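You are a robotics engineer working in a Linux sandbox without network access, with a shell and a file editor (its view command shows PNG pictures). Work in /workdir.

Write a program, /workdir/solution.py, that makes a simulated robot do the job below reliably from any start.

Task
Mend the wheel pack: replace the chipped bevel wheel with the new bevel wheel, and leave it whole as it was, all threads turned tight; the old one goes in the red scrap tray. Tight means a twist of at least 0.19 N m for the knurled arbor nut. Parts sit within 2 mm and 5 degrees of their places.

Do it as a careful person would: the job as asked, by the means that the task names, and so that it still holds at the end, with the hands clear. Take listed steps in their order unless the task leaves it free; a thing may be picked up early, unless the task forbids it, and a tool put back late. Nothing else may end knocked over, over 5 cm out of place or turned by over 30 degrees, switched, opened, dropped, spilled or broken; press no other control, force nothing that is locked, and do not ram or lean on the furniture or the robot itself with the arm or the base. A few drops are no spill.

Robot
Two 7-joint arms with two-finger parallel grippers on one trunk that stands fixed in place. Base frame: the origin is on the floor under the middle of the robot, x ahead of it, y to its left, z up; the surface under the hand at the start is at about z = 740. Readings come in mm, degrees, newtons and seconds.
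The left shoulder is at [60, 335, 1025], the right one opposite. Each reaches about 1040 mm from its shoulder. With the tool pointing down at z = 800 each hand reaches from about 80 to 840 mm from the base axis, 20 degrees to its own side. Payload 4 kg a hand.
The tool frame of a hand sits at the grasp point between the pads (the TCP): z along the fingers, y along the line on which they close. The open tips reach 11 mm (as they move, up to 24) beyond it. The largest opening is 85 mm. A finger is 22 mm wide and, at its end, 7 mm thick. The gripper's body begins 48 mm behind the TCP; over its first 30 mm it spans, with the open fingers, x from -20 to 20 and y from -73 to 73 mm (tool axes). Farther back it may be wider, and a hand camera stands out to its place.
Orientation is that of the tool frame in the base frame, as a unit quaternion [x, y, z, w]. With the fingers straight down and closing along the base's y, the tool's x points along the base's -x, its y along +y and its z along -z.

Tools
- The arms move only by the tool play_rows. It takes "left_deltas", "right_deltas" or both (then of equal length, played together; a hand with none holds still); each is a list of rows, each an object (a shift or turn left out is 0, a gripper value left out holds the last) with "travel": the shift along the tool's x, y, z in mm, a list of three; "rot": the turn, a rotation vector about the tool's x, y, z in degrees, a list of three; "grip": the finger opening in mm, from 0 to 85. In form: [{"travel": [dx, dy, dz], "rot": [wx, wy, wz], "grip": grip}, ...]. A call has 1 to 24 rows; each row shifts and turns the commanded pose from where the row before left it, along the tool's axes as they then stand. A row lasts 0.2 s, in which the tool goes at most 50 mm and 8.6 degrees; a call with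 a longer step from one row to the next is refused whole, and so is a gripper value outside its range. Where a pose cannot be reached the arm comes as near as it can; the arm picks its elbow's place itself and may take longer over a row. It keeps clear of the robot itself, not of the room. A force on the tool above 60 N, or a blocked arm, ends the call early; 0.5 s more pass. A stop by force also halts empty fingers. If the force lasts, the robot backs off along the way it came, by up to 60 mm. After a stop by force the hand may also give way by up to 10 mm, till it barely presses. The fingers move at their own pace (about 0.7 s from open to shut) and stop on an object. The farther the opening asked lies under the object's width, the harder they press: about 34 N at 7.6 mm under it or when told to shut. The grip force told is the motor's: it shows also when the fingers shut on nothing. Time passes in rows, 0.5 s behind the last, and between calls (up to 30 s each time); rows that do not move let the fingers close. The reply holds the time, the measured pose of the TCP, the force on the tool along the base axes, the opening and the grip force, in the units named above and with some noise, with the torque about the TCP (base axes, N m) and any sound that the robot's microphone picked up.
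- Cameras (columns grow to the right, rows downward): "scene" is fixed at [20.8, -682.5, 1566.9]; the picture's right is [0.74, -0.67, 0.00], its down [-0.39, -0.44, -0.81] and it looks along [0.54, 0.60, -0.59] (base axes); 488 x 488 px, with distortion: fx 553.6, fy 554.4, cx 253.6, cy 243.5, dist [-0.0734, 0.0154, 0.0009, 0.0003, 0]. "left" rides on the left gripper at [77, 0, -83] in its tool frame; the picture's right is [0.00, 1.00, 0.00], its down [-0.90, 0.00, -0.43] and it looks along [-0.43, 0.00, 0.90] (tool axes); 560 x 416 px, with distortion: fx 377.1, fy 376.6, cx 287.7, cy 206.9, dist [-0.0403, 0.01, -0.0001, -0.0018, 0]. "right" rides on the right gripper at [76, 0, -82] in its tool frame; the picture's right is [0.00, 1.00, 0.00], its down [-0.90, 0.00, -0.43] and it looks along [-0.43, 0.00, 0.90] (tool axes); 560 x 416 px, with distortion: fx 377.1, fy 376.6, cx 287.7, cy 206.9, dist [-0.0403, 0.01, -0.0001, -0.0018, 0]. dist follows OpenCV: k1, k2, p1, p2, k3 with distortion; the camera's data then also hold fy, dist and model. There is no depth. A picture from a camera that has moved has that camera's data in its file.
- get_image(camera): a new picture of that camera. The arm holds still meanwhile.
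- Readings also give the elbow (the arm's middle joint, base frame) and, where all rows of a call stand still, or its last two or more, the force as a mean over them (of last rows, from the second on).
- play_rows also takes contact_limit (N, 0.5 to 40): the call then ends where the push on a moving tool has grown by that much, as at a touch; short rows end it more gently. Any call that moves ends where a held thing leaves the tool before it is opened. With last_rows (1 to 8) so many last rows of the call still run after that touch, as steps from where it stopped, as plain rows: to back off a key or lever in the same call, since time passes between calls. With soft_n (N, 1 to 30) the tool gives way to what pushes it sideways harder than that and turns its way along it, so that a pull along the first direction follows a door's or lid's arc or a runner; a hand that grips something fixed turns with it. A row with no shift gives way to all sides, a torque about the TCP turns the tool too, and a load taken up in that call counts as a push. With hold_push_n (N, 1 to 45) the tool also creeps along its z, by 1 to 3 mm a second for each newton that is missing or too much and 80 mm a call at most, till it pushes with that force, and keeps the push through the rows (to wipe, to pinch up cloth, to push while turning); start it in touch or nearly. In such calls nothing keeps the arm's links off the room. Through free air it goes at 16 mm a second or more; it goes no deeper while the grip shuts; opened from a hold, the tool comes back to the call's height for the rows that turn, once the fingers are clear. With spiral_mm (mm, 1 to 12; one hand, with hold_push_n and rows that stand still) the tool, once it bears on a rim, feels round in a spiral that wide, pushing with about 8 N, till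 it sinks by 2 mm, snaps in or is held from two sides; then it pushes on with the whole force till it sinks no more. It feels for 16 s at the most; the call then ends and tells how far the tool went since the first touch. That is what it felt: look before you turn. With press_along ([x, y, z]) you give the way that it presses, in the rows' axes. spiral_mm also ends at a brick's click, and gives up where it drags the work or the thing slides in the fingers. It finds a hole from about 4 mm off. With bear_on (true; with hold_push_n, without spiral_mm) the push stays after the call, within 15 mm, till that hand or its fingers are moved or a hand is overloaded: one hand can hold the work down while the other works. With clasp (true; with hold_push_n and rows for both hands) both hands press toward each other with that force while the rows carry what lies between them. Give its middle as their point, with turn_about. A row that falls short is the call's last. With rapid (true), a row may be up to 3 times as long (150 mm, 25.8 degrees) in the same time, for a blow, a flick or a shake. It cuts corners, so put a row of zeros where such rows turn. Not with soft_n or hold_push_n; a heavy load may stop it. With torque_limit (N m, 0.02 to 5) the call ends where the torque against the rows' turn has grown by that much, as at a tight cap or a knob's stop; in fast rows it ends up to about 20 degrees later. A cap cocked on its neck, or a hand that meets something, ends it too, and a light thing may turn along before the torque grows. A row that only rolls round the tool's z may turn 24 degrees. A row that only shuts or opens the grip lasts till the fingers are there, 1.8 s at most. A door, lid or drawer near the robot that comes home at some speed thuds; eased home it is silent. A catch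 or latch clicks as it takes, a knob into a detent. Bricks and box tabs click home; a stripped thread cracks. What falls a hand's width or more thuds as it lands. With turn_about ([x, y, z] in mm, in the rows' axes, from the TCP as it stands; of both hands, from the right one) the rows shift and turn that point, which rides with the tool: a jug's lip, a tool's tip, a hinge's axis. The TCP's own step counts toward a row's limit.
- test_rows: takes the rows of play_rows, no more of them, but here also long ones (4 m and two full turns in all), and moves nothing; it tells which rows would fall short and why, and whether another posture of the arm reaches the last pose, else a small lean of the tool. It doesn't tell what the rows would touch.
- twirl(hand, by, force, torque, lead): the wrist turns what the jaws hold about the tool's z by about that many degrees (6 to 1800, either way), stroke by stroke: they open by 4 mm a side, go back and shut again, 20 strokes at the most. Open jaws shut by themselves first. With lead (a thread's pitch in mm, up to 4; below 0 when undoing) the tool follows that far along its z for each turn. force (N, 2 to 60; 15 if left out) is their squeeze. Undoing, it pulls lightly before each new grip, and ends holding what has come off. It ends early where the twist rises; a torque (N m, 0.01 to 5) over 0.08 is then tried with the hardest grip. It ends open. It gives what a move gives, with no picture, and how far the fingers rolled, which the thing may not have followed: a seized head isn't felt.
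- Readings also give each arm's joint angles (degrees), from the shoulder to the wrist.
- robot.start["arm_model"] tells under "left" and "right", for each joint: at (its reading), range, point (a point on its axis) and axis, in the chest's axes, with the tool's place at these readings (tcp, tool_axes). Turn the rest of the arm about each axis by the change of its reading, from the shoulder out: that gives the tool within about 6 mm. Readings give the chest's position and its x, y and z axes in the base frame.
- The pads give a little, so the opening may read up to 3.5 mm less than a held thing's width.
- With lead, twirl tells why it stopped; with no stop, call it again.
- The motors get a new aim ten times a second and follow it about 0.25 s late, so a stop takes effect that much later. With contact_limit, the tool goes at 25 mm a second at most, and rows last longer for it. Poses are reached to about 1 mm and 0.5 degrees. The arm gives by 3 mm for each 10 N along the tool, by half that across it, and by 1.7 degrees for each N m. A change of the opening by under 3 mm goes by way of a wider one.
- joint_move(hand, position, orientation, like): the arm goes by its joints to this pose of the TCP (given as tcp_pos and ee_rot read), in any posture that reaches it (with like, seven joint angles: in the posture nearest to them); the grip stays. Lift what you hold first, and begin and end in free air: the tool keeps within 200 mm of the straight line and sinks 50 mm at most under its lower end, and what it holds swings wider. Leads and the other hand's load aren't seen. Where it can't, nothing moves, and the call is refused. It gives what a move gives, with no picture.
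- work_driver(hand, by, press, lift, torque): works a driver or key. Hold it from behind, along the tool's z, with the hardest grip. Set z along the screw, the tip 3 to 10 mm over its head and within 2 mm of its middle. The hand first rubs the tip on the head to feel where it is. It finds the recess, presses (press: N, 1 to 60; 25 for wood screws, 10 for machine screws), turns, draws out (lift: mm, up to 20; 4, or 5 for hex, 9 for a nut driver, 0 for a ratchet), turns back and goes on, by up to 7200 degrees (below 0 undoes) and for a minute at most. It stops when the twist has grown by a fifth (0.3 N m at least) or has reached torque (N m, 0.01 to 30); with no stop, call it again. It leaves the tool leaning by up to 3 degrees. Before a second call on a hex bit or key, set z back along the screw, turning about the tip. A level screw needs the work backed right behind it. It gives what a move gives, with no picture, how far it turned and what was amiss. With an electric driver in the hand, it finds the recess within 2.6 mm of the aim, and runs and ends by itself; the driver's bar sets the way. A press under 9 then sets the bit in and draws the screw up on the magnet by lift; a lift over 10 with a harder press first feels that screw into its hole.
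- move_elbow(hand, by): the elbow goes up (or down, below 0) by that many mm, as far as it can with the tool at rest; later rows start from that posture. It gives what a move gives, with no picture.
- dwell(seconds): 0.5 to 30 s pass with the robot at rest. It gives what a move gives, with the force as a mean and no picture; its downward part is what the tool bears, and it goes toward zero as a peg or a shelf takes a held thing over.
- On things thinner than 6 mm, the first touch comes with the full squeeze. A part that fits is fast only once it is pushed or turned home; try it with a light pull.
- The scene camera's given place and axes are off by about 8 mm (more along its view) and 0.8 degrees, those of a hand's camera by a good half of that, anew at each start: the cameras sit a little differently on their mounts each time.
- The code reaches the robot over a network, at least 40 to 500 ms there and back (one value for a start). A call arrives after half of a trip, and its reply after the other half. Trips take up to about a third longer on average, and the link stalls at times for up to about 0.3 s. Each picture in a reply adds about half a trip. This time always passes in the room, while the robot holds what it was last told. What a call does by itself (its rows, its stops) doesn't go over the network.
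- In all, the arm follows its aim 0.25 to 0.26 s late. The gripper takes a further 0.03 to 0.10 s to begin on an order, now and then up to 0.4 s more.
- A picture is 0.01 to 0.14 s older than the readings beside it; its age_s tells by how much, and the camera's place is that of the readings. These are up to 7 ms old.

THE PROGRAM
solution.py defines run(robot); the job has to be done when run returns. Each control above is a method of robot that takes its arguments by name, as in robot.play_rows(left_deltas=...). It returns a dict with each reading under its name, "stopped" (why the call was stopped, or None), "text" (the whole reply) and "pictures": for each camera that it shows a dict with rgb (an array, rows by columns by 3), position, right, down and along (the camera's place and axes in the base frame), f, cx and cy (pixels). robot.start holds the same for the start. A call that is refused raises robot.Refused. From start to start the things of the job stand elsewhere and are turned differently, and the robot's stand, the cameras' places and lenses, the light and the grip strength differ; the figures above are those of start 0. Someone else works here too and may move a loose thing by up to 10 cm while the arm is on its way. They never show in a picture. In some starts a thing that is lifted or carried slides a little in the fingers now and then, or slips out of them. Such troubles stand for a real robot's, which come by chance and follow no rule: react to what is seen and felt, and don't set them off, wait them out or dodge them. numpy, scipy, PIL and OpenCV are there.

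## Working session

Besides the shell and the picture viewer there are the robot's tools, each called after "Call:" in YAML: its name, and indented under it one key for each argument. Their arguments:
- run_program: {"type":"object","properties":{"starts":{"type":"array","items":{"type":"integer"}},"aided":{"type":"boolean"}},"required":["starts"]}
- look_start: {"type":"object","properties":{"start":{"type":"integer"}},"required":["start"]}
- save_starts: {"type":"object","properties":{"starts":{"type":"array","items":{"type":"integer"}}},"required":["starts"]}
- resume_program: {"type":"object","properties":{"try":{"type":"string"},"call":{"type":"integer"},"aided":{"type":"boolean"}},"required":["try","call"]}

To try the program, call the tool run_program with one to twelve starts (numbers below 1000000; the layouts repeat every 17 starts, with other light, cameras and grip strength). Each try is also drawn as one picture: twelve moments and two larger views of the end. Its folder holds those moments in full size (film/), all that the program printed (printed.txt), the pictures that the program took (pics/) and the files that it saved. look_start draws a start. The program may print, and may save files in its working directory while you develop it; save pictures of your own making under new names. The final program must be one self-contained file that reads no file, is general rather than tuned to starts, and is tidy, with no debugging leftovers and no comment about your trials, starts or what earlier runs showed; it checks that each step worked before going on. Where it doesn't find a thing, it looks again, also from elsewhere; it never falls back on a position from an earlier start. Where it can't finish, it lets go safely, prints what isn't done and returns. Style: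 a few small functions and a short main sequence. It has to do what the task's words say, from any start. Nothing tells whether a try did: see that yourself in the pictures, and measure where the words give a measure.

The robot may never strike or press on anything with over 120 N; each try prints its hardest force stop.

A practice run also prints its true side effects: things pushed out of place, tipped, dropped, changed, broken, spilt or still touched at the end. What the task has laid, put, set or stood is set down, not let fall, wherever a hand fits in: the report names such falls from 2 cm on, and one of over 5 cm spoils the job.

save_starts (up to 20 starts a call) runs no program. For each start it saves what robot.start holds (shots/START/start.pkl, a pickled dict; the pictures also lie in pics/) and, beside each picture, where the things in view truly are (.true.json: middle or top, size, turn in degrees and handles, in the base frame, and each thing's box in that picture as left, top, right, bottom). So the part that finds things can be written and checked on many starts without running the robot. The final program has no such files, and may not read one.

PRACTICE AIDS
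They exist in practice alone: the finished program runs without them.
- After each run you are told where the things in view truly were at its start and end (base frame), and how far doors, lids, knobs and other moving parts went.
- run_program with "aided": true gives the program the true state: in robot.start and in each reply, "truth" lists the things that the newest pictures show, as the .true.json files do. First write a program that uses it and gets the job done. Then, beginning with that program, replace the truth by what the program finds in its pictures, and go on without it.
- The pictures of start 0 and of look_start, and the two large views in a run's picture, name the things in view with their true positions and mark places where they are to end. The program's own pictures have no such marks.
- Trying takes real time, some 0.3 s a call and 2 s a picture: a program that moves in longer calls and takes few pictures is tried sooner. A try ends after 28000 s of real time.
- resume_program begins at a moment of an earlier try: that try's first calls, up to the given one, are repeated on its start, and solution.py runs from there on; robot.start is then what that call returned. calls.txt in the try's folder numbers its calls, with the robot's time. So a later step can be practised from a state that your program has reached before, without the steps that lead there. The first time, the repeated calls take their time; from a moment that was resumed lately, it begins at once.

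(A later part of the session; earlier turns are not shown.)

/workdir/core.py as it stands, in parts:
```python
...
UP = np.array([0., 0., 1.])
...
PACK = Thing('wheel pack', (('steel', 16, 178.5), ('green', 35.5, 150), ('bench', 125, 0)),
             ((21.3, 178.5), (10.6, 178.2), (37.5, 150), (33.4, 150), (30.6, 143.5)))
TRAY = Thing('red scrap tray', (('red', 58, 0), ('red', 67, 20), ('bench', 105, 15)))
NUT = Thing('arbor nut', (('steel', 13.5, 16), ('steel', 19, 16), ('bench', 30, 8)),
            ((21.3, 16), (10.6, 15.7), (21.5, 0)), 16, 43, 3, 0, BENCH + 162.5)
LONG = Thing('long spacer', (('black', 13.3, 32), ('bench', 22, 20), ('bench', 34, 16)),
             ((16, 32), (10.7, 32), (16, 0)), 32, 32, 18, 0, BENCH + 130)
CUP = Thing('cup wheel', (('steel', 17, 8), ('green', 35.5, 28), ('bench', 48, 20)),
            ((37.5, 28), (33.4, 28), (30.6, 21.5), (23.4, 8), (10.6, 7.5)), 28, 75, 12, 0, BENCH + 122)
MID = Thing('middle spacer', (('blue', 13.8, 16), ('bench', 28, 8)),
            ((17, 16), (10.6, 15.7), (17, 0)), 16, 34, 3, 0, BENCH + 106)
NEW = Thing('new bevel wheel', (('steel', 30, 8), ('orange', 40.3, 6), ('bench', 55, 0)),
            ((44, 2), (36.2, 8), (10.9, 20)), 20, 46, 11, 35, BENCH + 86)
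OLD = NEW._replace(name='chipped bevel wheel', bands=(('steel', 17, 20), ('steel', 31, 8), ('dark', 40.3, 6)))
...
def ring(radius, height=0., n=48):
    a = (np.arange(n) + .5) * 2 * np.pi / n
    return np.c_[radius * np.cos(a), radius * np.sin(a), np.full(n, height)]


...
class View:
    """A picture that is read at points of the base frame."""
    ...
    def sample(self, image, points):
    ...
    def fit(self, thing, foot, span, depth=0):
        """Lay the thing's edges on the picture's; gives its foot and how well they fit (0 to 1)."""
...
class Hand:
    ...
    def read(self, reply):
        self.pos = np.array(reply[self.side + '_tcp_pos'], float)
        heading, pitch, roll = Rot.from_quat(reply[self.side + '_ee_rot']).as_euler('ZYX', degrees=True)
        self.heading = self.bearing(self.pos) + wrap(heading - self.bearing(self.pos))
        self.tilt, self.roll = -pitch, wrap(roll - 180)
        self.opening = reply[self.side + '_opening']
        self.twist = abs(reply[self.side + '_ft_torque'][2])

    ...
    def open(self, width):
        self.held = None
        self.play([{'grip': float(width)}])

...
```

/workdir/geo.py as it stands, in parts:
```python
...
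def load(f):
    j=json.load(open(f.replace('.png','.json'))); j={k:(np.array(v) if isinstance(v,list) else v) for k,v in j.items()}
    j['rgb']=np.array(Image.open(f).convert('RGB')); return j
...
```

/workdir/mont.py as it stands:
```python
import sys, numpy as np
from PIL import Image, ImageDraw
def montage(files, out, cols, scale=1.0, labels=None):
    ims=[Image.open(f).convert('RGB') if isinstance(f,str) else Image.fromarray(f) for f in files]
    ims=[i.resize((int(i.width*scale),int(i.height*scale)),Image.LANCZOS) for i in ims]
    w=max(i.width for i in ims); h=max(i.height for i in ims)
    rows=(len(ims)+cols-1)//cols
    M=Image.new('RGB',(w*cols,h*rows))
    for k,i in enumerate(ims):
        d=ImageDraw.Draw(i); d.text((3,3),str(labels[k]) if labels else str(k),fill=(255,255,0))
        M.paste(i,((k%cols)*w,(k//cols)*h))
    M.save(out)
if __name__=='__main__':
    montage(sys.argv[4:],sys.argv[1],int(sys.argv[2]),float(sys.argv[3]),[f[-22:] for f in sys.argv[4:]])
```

Call:
run_program:
  starts: [3,6,7,9]
  aided: true

```text
start 3: the program ran to its end; ended at 221 s after 109 calls; force stops 0; side effects: none; picture: runs/013_start3/film.png
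truly, at the start (base frame, mm): flute wheel middle [555.0, 78.0, 804.0], turned -90.0 degrees; bevel wheel middle [553.0, 256.0, 750.0], turned -15.0 degrees; middle spacer middle [555.0, 78.0, 854.0], turned -90.0 degrees; cup wheel middle [555.0, 78.0, 876.0], turned -90.0 degrees; long spacer middle [555.0, 78.0, 886.0], turned -90.0 degrees; knurled arbor nut middle [555.0, 78.0, 911.0], turned -90.0 degrees; chipped bevel wheel middle [555.0, 78.0, 836.0], turned -90.0 degrees; red scrap tray inside top [487.0, -191.0, 744.0], turned 51.0 degrees; red scrap tray middle [487.0, -191.0, 754.0], turned -129.0 degrees
truly, at the end (base frame, mm): flute wheel middle [555.0, 78.0, 804.0], turned -90.0 degrees; bevel wheel middle [553.0, 256.0, 750.0], turned -15.0 degrees; middle spacer middle [555.0, 78.0, 854.0], turned -90.0 degrees; cup wheel middle [555.0, 78.0, 876.0], turned -90.0 degrees; long spacer middle [555.0, 78.0, 886.0], turned -90.0 degrees; knurled arbor nut middle [555.0, 78.0, 916.0], turned 19.0 degrees; chipped bevel wheel middle [555.0, 78.0, 836.0], turned -90.0 degrees; red scrap tray inside top [487.0, -191.0, 744.0], turned 51.0 degrees; magnifying glass middle [905.0, 528.0, 749.0], turned -82.0 degrees; leaflet middle [871.0, 29.0, 873.0], turned -96.0 degrees; red scrap tray middle [487.0, -191.0, 754.0], turned -129.0 degrees

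start 6: the program ran to its end; ended at 382 s after 205 calls; force stops 0; side effects: wp middle is still touched; picture: runs/013_start6/film.png
truly, at the start (base frame, mm): flute wheel middle [605.0, 28.0, 804.0], turned -90.0 degrees; bevel wheel middle [525.0, 175.0, 750.0], turned -136.0 degrees; middle spacer middle [605.0, 28.0, 854.0], turned -90.0 degrees; cup wheel middle [605.0, 28.0, 876.0], turned -90.0 degrees; long spacer middle [605.0, 28.0, 886.0], turned -90.0 degrees; knurled arbor nut middle [605.0, 28.0, 911.0], turned -90.0 degrees; chipped bevel wheel middle [605.0, 28.0, 836.0], turned -90.0 degrees; red scrap tray inside top [597.0, -242.0, 744.0], turned 75.0 degrees
truly, at the end (base frame, mm): flute wheel middle [605.0, 28.0, 804.0], turned -90.0 degrees; bevel wheel middle [605.0, 28.0, 836.0], turned -107.0 degrees; middle spacer middle [605.0, 28.0, 854.0], turned -96.0 degrees; cup wheel middle [405.0, 178.0, 754.0], turned -85.0 degrees; long spacer middle [435.0, 66.0, 756.0], turned 154.0 degrees; knurled arbor nut middle [455.0, -61.0, 748.0], turned 141.0 degrees; chipped bevel wheel middle [598.0, -241.0, 754.0], turned -114.0 degrees; red scrap tray inside top [597.0, -242.0, 744.0], turned 75.0 degrees; leaflet middle [820.0, 27.0, 873.0], turned -89.0 degrees; red scrap tray middle [597.0, -242.0, 754.0], turned -105.0 degrees

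start 7: the program ran to its end; ended at 371 s after 192 calls; force stops 0; side effects: wp bevel is still touched; wp middle is still touched; picture: runs/013_start7/film.png
truly, at the start (base frame, mm): flute wheel middle [655.0, 78.0, 804.0], turned -90.0 degrees; bevel wheel middle [602.0, 222.0, 750.0], turned 88.0 degrees; middle spacer middle [655.0, 78.0, 854.0], turned -90.0 degrees; cup wheel middle [655.0, 78.0, 876.0], turned -90.0 degrees; long spacer middle [655.0, 78.0, 886.0], turned -90.0 degrees; knurled arbor nut middle [655.0, 78.0, 911.0], turned -90.0 degrees; chipped bevel wheel middle [655.0, 78.0, 836.0], turned -90.0 degrees; red scrap tray inside top [587.0, -251.0, 744.0], turned 54.0 degrees; red scrap tray middle [587.0, -251.0, 754.0], turned -126.0 degrees
truly, at the end (base frame, mm): flute wheel middle [655.0, 78.0, 804.0], turned -90.0 degrees; bevel wheel middle [655.0, 78.0, 836.0], turned 86.0 degrees; middle spacer middle [656.0, 78.0, 854.0], turned -91.0 degrees; cup wheel middle [485.0, 229.0, 754.0], turned -81.0 degrees; long spacer middle [485.0, 118.0, 756.0], turned 146.0 degrees; knurled arbor nut middle [505.0, -12.0, 748.0], turned 131.0 degrees; chipped bevel wheel middle [591.0, -248.0, 754.0], turned -116.0 degrees; red scrap tray inside top [587.0, -251.0, 744.0], turned 54.0 degrees; leaflet middle [951.0, 135.0, 873.0], turned -96.0 degrees; red scrap tray middle [587.0, -251.0, 754.0], turned -126.0 degrees

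start 9: the program ran to its end; ended at 491 s after 250 calls; force stops 0; side effects: wp long is still touched; picture: runs/013_start9/film.png
truly, at the start (base frame, mm): flute wheel middle [555.0, 78.0, 804.0], turned -90.0 degrees; bevel wheel middle [593.0, 234.0, 750.0], turned -77.0 degrees; middle spacer middle [555.0, 78.0, 854.0], turned -90.0 degrees; cup wheel middle [555.0, 78.0, 876.0], turned -90.0 degrees; long spacer middle [555.0, 78.0, 886.0], turned -90.0 degrees; knurled arbor nut middle [555.0, 78.0, 911.0], turned -90.0 degrees; chipped bevel wheel middle [555.0, 78.0, 836.0], turned -90.0 degrees; red scrap tray inside top [544.0, -207.0, 744.0], turned 91.0 degrees; red scrap tray middle [544.0, -207.0, 754.0], turned -89.0 degrees
truly, at the end (base frame, mm): flute wheel middle [555.0, 78.0, 804.0], turned -90.0 degrees; bevel wheel middle [555.0, 78.0, 836.0], turned -54.0 degrees; cup wheel middle [555.0, 78.0, 876.0], turned -129.0 degrees; long spacer middle [555.0, 78.0, 886.0], turned -164.0 degrees; knurled arbor nut middle [474.0, 278.0, 748.0], turned -120.0 degrees; chipped bevel wheel middle [546.0, -204.0, 754.0], turned -144.0 degrees; red scrap tray inside top [545.0, -207.0, 744.0], turned 91.0 degrees; leaflet middle [859.0, 94.0, 873.0], turned -87.0 degrees; red scrap tray middle [545.0, -207.0, 754.0], turned -89.0 degrees
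```

```bash
cd /workdir && sed 's/ *$//' runs/013_start9/printed.txt | cut -c1-170 | sed 's/  fit [0-9]* //; s/\[.\([a-z_]*\)[^ ]*.\]/\1/' ; for s in 3 6 7; do echo == $s; grep -E "calib |misfit|hold |raised|!!|not done" runs/013_start$s/printed.txt | cut -c1-200; done
```

```text
18 search wheel pack [558.9  83.5 750.8] q 0.75 moved [ 3.1 -2.5 10.8] err [ 3.9  5.5 10.8]
18   find 4 wheel pack [558.9  83.5 740. ] (, array([3.9, 5.5, 0. ]))
22 calibrate wheel pack [558.   83.  752.2] q 0.72 moved [-0.9 -0.5 12.2] err [ 3.   5.  12.2]
29 calibrate wheel pack [561.4  77.6 741. ] q 0.57 moved [ 3.4 -5.4  1. ] err [ 6.4 -0.4  1. ]
34 calibrate wheel pack [555.5  77.6 740.3] q 0.72 moved [-0.1  0.1  0.3] err [ 0.5 -0.4  0.3]
38 calibrate wheel pack [555.8  77.7 740.5] q 0.68 moved [0.4 0.3 0.5] err [ 0.8 -0.3  0.5]
38 misfit 0.19
38 calib left [5.5, -0.23, 12.62, 0.01, 0.13, 0.05] arbor [555.5  77.6 740. ] err [ 0.5 -0.4  0. ]
44 search new bevel wheel [594.2 233.6 740. ] q 0.82 moved [0.  0.9 0. ] err [ 1.2 -0.4  0. ]
44   find 15 new bevel wheel [594.2 233.6 740. ] (, array([ 1.2, -0.4,  0. ]))
51 search wheel pack [551.6  76.1 740. ] q 0.69 moved [-1.   2.8  0. ] err [-3.4 -1.9  0. ]
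51   find 19 wheel pack [551.6  76.1 740. ] (, array([-3.4, -1.9,  0. ]))
55 calibrate wheel pack [551.5  75.9 741.3] q 0.7 moved [-0.1 -0.2  1.3] err [-3.5 -2.1  1.3]
59 calibrate wheel pack [552.3  79.8 738.7] q 0.7 moved [ 0.8  3.9 -1.3] err [-2.7  1.8 -1.3]
63 calibrate wheel pack [555.   77.7 740. ] q 0.72 moved [-0.2  0.3  0. ] err [-0.  -0.3  0. ]
67 calibrate wheel pack [555.   77.4 739.7] q 0.68 moved [ 0.2 -0.  -0.3] err [ 0.  -0.6 -0.3]
67 misfit 0.22
67 calib right [1.44, -3.06, 0.6, 0.13, -0.09, -0.1] arbor [554.9  77.5 740. ] err [-0.1 -0.5  0. ]
73   find 30 red scrap tray [ 545.7 -204.4  740. ] (, array([1.7, 2.6, 0. ]))
78 spots [[475.0, 278.0], [365.0, 178.0], [515.0, 378.0], [385.0, 338.0]]
333 search new bevel wheel [595.1 234.2 740. ] q 0.85 moved [-0.3 -1.1  0. ] err [2.1 0.2 0. ]
333   find 153 new bevel wheel [595.1 234.2 740. ] (, array([2.1, 0.2, 0. ]))
339 take_from_bench new bevel wheel [593.4 233.5 740. ] q 0.8 moved [-1.7 -0.7  0. ] err [ 0.4 -0.5  0. ]
342 take_from_bench new bevel wheel [593.5 233.7 740. ] q 0.72 moved [0.1 0.2 0. ] err [ 0.5 -0.3  0. ]
352 measure_hold new bevel wheel [554.3  78.  934.7] q 0.61 moved [-0.5  0.1  3.1] err [ 0.3 -0.   0.7]
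352 hold new bevel wheel [-0.3  0.  -0.4] true [-1.   0.3 -0. ] 0
375 search middle spacer [386.5 336.6 740. ] q 0.72 moved [-1.7  1.6  0. ] err [ 0.5 -0.4  0. ]
375   find 178 middle spacer [386.5 336.6 740. ] (, array([ 0.5, -0.4,  0. ]))
381 take_from_bench middle spacer [386.  336.3 740. ] q 0.61 moved [-0.5 -0.3  0. ] err [ 0.  -0.7  0. ]
385 take_from_bench middle spacer [386.1 336.6 740. ] q 0.55 moved [0.1 0.2 0. ] err [ 0.1 -0.4  0. ]
396 measure_hold middle spacer [555.5  77.2 934.8] q 0.52 moved [-0.6 -0.5  1.7] err [-0.5  0.2 -1.2]
396 hold middle spacer [-0.3  0.   1.3] true [0.2 0.6 0.1] 1
412 search cup wheel [515.3 376.4 740. ] q 0.74 moved [-0.4 -1.5  0. ] err [ 1.3 -0.6  0. ]
412   find 200 cup wheel [515.3 376.4 740. ] (, array([ 1.3, -0.6,  0. ]))
418 take_from_bench cup wheel [514.8 376.5 740. ] q 0.74 moved [-0.5  0.1  0. ] err [ 0.8 -0.5  0. ]
422 take_from_bench cup wheel [515.1 376.3 740. ] q 0.74 moved [ 0.3 -0.2  0. ] err [ 1.1 -0.7  0. ]
433 measure_hold cup wheel [555.7  77.4 934.2] q 0.49 moved [ 0.  -0.1  1.7] err [-0.3 -0.6  0.2]
433 hold cup wheel [0.1 0.  1.3] true [ 0.1 -0.5  1.4] 0
455 search long spacer [367.5 176.7 740. ] q 0.63 moved [-0.3 -0.8  0. ] err [ 1.5 -0.3  0. ]
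455   find 226 long spacer [367.5 176.7 740. ] (, array([ 1.5, -0.3,  0. ]))
463 take_from_bench long spacer [366.9 176.6 740. ] q 0.61 moved [-0.5 -0.1  0. ] err [ 0.9 -0.4  0. ]
467 take_from_bench long spacer [366.7 176.8 740. ] q 0.54 moved [-0.2  0.2  0. ] err [ 0.7 -0.2  0. ]
476 measure_hold long spacer [554.4  77.4 934.7] q 0.44 moved [-0.7  0.1  1.4] err [-0.6  0.4 -1.3]
476 hold long spacer [-0.7  0.   1.6] true [0.  0.4 0.3] 0
491 raised in put_on_arbor:long Trouble('the long spacer does not slide down to its seat')
not done: the long spacer does not slide down to its seat

== 3
39 misfit 0.48
39 calib left [-3.29, -1.71, -4.97, 0.38, -0.16, -0.3] arbor [555.   78.2 740. ] err [0.  0.2 0. ]
68 misfit 0.31
68 calib right [-3.17, -0.01, 0.0, -0.24, 0.09, 0.13] arbor [555.5  78.1 740. ] err [0.5 0.1 0. ]
175 raised in unscrew Lost('the fingers missed the arbor nut')
220 raised in search:arbor Trouble('the arbor nut was not found')
220 raised in take_from_bench:arbor Trouble('the arbor nut was not found')
not done: the arbor nut was not found
== 6
38 misfit 0.6
38 calib left [-3.73, 2.37, 2.74, 0.26, 0.27, -0.07] arbor [604.6  27.5 740. ] err [-0.4 -0.5  0. ]
64 misfit 0.19
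64 calib right [1.02, 0.41, -4.62, -0.03, -0.09, -0.07] arbor [605.3  28.1 740. ] err [0.3 0.1 0. ]
318 hold new bevel wheel [-1.5  0.   0.6] true [-1.4 -0.2 -0.1] 1
366 hold middle spacer [-1.   0.   1.4] true [ 0.1  0.7 -0. ] 1
382 raised in put_on_arbor:middle Trouble('the middle spacer does not slide down to its seat')
not done: the middle spacer does not slide down to its seat
== 7
36 misfit 0.44
36 calib left [0.76, -0.51, -1.17, 0.4, 0.1, -0.0] arbor [655.3  78.1 740. ] err [0.3 0.1 0. ]
63 misfit 0.26
63 calib right [-2.18, 5.55, -0.09, -0.13, -0.18, -0.04] arbor [655.2  77.8 740. ] err [ 0.2 -0.2  0. ]
323 hold new bevel wheel [-1.5  0.   1.1] true [-1.3 -0.4  0.2] 0
359 hold middle spacer [-0.9  0.   1.8] true [ 0.8  0.2 -0.4] 0
371 raised in put_on_arbor:middle Trouble('the middle spacer does not slide down to its seat')
not done: the middle spacer does not slide down to its seat
```

```bash
cd /workdir && cut_() { sed "s/\['contact_limit'\]/CL/; s/stopped in row \([0-9]*\).*asked.*/stop\1/; s/ q\[[^]]*\]//" | cut -c1-150; }; tail -12 runs/013_start9/trace.txt | cut_; echo; tail -10 runs/013_start7/trace.txt | cut_; echo; grep unscrew runs/013_start3/trace.txt | tail -9 | cut_; grep -A3 -B3 "" /dev/null; grep "take_from_arbor:cup" runs/013_start9/trace.txt | tail -5 | cut_
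```

```text
238 472.9 take_from_bench:long l [367.9 176.2 991.2] F[ 0.   0.3 -1. ] Tz -0.01 o31.4 [] []
239 475.3 put_on_arbor:long l [556.6  77.9 989.1] F[ 0.7 -0.3 -0.2] Tz 0.01 o31.4 [] []
240 476.4 put_on_arbor:long l [555.2  77.5 977.9] F[ 0.5 -0.5 -0.3] Tz -0.02 o31.4 [] []
242 479.5 put_on_arbor:long l [555.2  77.3 964.7] F[ 0.3 -0.3  0.2] Tz 0.01 o31.4 [] []
243 480.6 put_on_arbor:long l [556.   77.3 964.6] F[ 0.   1.1 -0.4] Tz -0.01 o31.4 [] []
244 483.2 put_on_arbor:long l [555.2  77.7 946.7] F[ 0.6  0.  -0.2] Tz 0.0 o31.4 CL []
245 485.7 put_on_arbor:long l [555.8  77.9 911.5] F[-2.4  1.4  5.6] Tz 0.0 o31.4 CL []
246 486.7 put_on_arbor:long l [555.8  77.8 911.4] F[-5.1  1.7 14.3] Tz -0.05 o31.4 CL []
247 487.8 put_on_arbor:long l [556.7  77.5 908.4] F[-2.6  1.9 14.4] Tz -0.09 o30.7 CL []
248 488.8 put_on_arbor:long l [556.7  77.4 908.4] F[-4.   0.9 17.3] Tz -0.01 o30.7 CL []
249 489.9 put_on_arbor:long l [556.7  77.4 908.4] F[-3.7  1.6 18. ] Tz -0.05 o30.7 CL []
250 490.9 put_on_arbor:long l [556.7  77.3 908.4] F[-4.5  3.1 20.1] Tz -0.05 o30.7 CL []

182 357.9 put_on_arbor:middle l [656.6  77.9 989.3] F[ 0.9 -0.1  0.1] Tz 0.0 o33.8 [] []
183 358.9 put_on_arbor:middle l [655.3  78.7 963. ] F[-0.3 -0.5 -0.8] Tz 0.0 o33.8 [] []
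185 361.0 put_on_arbor:middle l [656.2  77.9 949.2] F[-0.2  0.5  0.3] Tz 0.01 o33.8 [] []
186 363.5 put_on_arbor:middle l [655.6  78.  931.2] F[-3.3  0.7  0.5] Tz -0.03 o33.8 CL []
187 366.7 put_on_arbor:middle l [655.4  77.9 872.1] F[-3.7  2.1  5. ] Tz -0.02 o33.8 CL []
188 367.5 put_on_arbor:middle l [655.4  77.9 872. ] F[-5.4  2.4  9.3] Tz -0.01 o33.8 CL []
189 368.4 put_on_arbor:middle l [655.4  77.9 872. ] F[-5.5  1.4 13.9] Tz 0.03 o33.8 CL []
190 369.2 put_on_arbor:middle l [655.3  77.9 872. ] F[-8.1  2.7 18.9] Tz 0.01 o33.8 CL []
191 370.2 put_on_arbor:middle l [656.   77.6 870.1] F[-8.5  2.4 21.1] Tz 0.12 o33.8 CL []
192 371.0 put_on_arbor:middle l [656.4  77.3 869.4] F[-8.2  3.5 21.5] Tz 0.1 o33.8 CL []

69 155.9 unscrew l [554.8  77.7 940.8] F[ 2.2 -1.   0.5] Tz -0.03 o42.4 [] []
70 158.8 unscrew l [555.1  78.1 941.3] F[2.5 0.1 1.6] Tz 0.01 o42.4 [] []
71 160.3 unscrew l [555.1  78.2 941.3] F[4.1 0.2 0.9] Tz -0.03 o42.4 CL ["stop3
72 164.1 unscrew l [552.5  77.4 941.5] F[-0.1 -1.3 -0.3] Tz -0.05 o52.4 [] []
73 165.3 unscrew l [554.8  77.8 942.6] F[ 5.1 -2.1  0.1] Tz 0.01 o42.3 [] []
74 168.3 unscrew l [554.8  77.9 943.5] F[3.6 1.6 3.3] Tz -0.01 o42.3 [] []
75 170.0 unscrew l [554.8  78.  943.5] F[ 2.5 -1.8 -0.7] Tz 0.01 o42.1 CL ["stop5
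76 173.4 unscrew l [553.7  78.  944.3] F[0.7 0.3 0.9] Tz 0.02 o51.9 [] []
77 174.6 unscrew l [551.6  77.1 947.2] F[-2.1  0.   5.7] Tz 0.02 o28.6 [] []
107 238.8 take_from_arbor:cup l [555.4  78.  909.1] F[ 0.7  0.8 -1. ] Tz 0.01 o85.3 [] []
108 240.8 take_from_arbor:cup l [556.3  77.4 888. ] F[-0.1 -0.7 -0.5] Tz 0.01 o85.3 CL []
109 242.3 take_from_arbor:cup l [556.1  77.5 888.5] F[0.2 0.3 1.2] Tz 0.02 o74.3 [] []
110 246.1 take_from_arbor:cup l [555.8  77.4 958.7] F[ 0.6 -1.2 -0.9] Tz 0.01 o74.3 CL []
111 247.3 take_from_arbor:cup l [555.7  78.  990.3] F[-0.1 -0.4 -1.6] Tz -0.02 o74.3 [] []
```

```bash
cd /workdir && cat > tt.sh <<'EOF'
#!/bin/bash
# usage: tt.sh run pattern
grep -E "$2" runs/$1/trace.txt | sed "s/\['contact_limit'\]/CL/; s/\['torque_limit'\]/TL/; s/\[.stopped in row \([0-9]*\).*asked.*/stop\1/; s/ q\[[^]]*\]//; s/ \[\]//g; s/  */ /g" | cut -d' ' -f1,4- | cut -c1-150
EOF
chmod +x tt.sh; ./tt.sh 013_start3 unscrew | head -32; echo; ./tt.sh 013_start9 unscrew | awk 'NR%4==0'; grep -h "^undo" runs/012_start1/printed.txt | cut -c1-190
```

```text
34 l [558. 78.9 988.6] F[ 0.1 -0.2 -0.2] Tz -0.01 o61.2
35 l [557. 76.3 949.3] F[-0.1 0.9 -0.7] Tz 0.02 o61.2
36 l [554.1 77. 948.9] F[ 0.6 -0.9 -0.4] Tz 0.01 o61.2
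37 l [553.9 78.2 949.4] F[ 0. 0.3 -0.5] Tz -0.04 o61.2
38 l [554.9 79. 948.3] F[-0.2 0.2 -0.8] Tz 0.02 o61.2
39 l [554.9 79.1 948.5] F[ 0.5 0.2 -1.2] Tz 0.0 o61.2
40 l [552.3 77.6 927.9] F[ 0.3 0.4 -0.1] Tz 0.03 o61.2 CL
41 l [554.8 77.6 928.7] F[ 3.6 -1.1 1.3] Tz 0.0 o43.1
42 l [555.4 78.1 929.2] F[4.2 1.6 1.9] Tz -0.04 o43.1
43 l [555.4 78.1 929.2] F[1.7 1.4 0. ] Tz 0.01 o43.1 CL stop5
44 l [553.1 77.5 931.1] F[-0.1 -0.8 0. ] Tz -0.03 o52.4
45 l [554.8 77. 931. ] F[ 2.9 -1.1 -0.5] Tz -0.03 o41.3
46 l [555.5 78.3 931.6] F[ 4.1 -0.6 1.3] Tz -0.01 o41.3
47 l [555.4 78.3 931.6] F[ 3.9 -0.4 0.4] Tz -0.03 o41.3 CL stop3
48 l [553.1 76.8 932. ] F[-0.4 -1.4 0.3] Tz -0.02 o52.0
49 l [554.9 76.9 932.7] F[ 3. -1.1 -0.2] Tz -0.01 o42.9
50 l [555.5 78.5 933.4] F[4.5 0.2 3.4] Tz -0.03 o42.9
51 l [555.5 78.5 933.4] F[ 3.2 -1.1 -0.1] Tz 0.0 o42.9 CL stop4
52 l [552.9 77.1 934.9] F[-0.1 0.4 -0.7] Tz -0.02 o52.7
53 l [554.8 77.1 935.4] F[ 2.9 -0.3 1.5] Tz -0.03 o42.3
54 l [555.6 78.5 936. ] F[3.8 0.1 3.6] Tz -0.06 o42.3
55 l [555.6 78.5 936. ] F[ 4.6 -1.2 -0.2] Tz -0.04 o42.3 CL stop4
56 l [553.2 78.6 935.9] F[0.4 0.3 0.4] Tz 0.03 o51.3
57 l [554.7 77.9 936.4] F[ 3.7 -1.4 0.3] Tz 0.0 o42.2
58 l [554.8 78. 936.9] F[ 5.6 -0.7 -0.1] Tz -0.06 o42.2
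59 l [554.8 78. 936.9] F[ 3.6 -0.5 0.7] Tz 0.02 o42.2 CL stop4
60 l [553.6 78.3 938.1] F[ 0.1 -0.2 -1. ] Tz -0.01 o52.1
61 l [555. 78. 938.1] F[ 1.8 -1.7 -0.1] Tz -0.01 o42.6
62 l [554.9 78. 938.6] F[2.1 0.3 4. ] Tz -0.04 o42.6
63 l [554.9 78. 938.6] F[ 4.1 -0.1 0.3] Tz 0.04 o42.6 CL stop4
64 l [553.2 78.4 938.8] F[1.1 0.1 0.1] Tz -0.02 o52.4
65 l [554.7 78.2 939.5] F[ 3.1 -0.9 -0.4] Tz 0.02 o41.6

37 l [555.1 78. 948.9] F[-0.4 0.6 -0.3] Tz 0.0 o61.2
41 l [555.1 77.8 928.1] F[-3. 0.9 0.5] Tz -0.03 o42.9
45 l [554.9 77.1 927.4] F[-3.5 1.1 1.4] Tz 0.0 o41.7
49 l [555.3 77.8 927.7] F[-2.7 0.3 0.6] Tz 0.03 o43.0
53 l [554.8 77.7 928.2] F[-2.7 1.4 0.9] Tz -0.01 o42.3
57 l [555. 77.6 928.7] F[ 0. -0.2 0.5] Tz 0.01 o42.3
61 l [555. 76.9 929.8] F[-3. 0.3 0.5] Tz 0.0 o42.7
65 l [554.8 77.7 930.5] F[-2.3 1.4 0. ] Tz 0.05 o41.7
69 l [555.2 77.3 931.7] F[-2.2 1. 1.5] Tz -0.02 o42.5
73 l [554.9 77.4 932. ] F[-1.8 0.9 1.2] Tz -0.01 o42.3
77 l [554.8 77.2 932.8] F[-2.7 -0.5 0.3] Tz 0.01 o42.7
81 l [555.1 77.8 933.6] F[-3.2 0.6 1. ] Tz 0.01 o42.2
undo 0 [-0.9  0.   2.5] l 24.1 [554.9  78.2 929.2] h39 t-0.0 F [ 0.2  1.4 -0.8] Tz 0.03 42.9 27.7 [ 36  39  16  73 -11  69 -58] [278.8, 181.6, 1352.2] ['limit'] | knurled [555.0, 78.0, 911.0
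undo 4 [ 0.6 -0.3  0. ] l 57.4 [555.2  78.3 932.1] h39 t0.1 F [-1.   0.4 -1.1] Tz 0.05 42.3 27.9 [ 34  38  12  73  -8  69 -59] [281.3, 189.2, 1350.0] ['limit'] | knurled [555.0, 78.0, 913.0]
undo 8 [2.5 1.6 2.2] l 90.8 [555.4  78.6 935.2] h39 t-0.0 F [1.2 1.5 0. ] Tz 0.06 42.3 27.2 [ 33  38  11  72  -7  70 -60] [285.1, 192.9, 1354.2] ['limit'] | knurled [555.0, 78.0, 916.0] y18.
```

```bash
cd /workdir && cat > dat2.py <<'EOF'
import pickle, glob, re, numpy as np
from core import *
np.set_printoptions(suppress=True, precision=1, linewidth=200)
NAMES = {'arbor nut': 'knurled arbor nut', 'new bevel wheel': 'bevel wheel', 'wheel pack': 'flute wheel'}
BY = {t.name.split()[0]: t for t in (NUT, LONG, CUP, MID, NEW, OLD, TRAY, PACK)}
def runs(pat):
    for d in sorted(glob.glob('runs/' + pat)):
        try: L = pickle.load(open(d + '/log.pkl', 'rb'))
        except FileNotFoundError: continue
        fix = {m[0]: np.array(eval(m[1])) for m in re.findall(r'calib (\w+) (\[[^]]*\])', open(d + '/printed.txt').read())}
        for e in L:
            e['fix'] = fix.get(e['side'], np.zeros(6)); e['true'] = {o['name']: o for o in e['truth']}
            m = re.findall(r':(\w+)', e['tag']); e['thing'] = BY[m[-1]] if m else None
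        yield d, L
def view(e): return View(e['pic'], e['fix'])
def tfoot(e, t):
    o = e['true'].get(NAMES.get(t.name, t.name))
    return None if o is None else np.array(o['centre']) - UP * t.height / 2
def pose(e):
    s = e['side']; return np.array(e['last'][s + '_tcp_pos']), Rot.from_quat(e['last'][s + '_ee_rot'])
def draw(v, thing, foot, scale=1.5):
    im = cv2.resize((255 * (v.picture['rgb'] / 255.) ** .7).astype(np.uint8), None, fx=scale, fy=scale, interpolation=cv2.INTER_CUBIC)
    uv = np.dstack(np.meshgrid(np.arange(560.), np.arange(416.))).astype(np.float32)
    for a, b in v.sample(uv, (foot + np.vstack([ring(*c[:2]) for c in thing.edges]))[None])[0]:
        if np.isfinite(a + b): cv2.circle(im, (int(round((a + .5) * scale - .5)), int(round((b + .5) * scale - .5))), 1, (255, 0, 0), -1)
    return im
EOF
cat > t5.py <<'EOF'
from dat2 import *
from mont import montage
R = {}; ims = []
for d, L in runs('013_*'):
    for e in L:
        t = e['thing']
        if e['tag'].startswith('take_from_bench') and '/' not in e['tag']:
            v = view(e); c = tfoot(e, t); f, q = v.fit(t, c, 3, 5); R.setdefault(t.name, []).append(np.r_[f - c, q * 100])
        if 'measure_hold' in e['tag'] and t is not NEW:
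            v = view(e); c = tfoot(e, t); f, q = v.fit(t, c, 6, 8); ims.append(draw(v, t, f, 2)[340:830, 300:850]); print(t.name, pose(e)[1].inv().apply(f - c), q)
for k, a in R.items(): print(k, np.array(a).tolist().__len__(), np.mean(a, 0), np.std(a, 0))
montage(ims, 'view/m1.png', 3, 1)
EOF
python t5.py
```

```text
middle spacer [-1.   0.4  1.3] 0.5329946
middle spacer [-1.6 -0.1  2. ] 0.51225305
middle spacer [-0.6  0.1  2.2] 0.5190116
cup wheel [-0.   0.6 -0.1] 0.48503336
long spacer [-0.7 -0.1  1.2] 0.4372648
new bevel wheel 6 [ 0.   0.  -1.2 79.3] [0.4 0.3 0.3 3.8]
middle spacer 7 [-0.5 -0.2 -2.1 63.5] [0.2 0.6 0.2 5.1]
cup wheel 2 [ 1.  -0.6  0.1 74.3] [0.1 0.1 0.1 0. ]
long spacer 2 [ 0.5 -0.4 -0.5 57.3] [0.1 0.1 0.  3.5]
```

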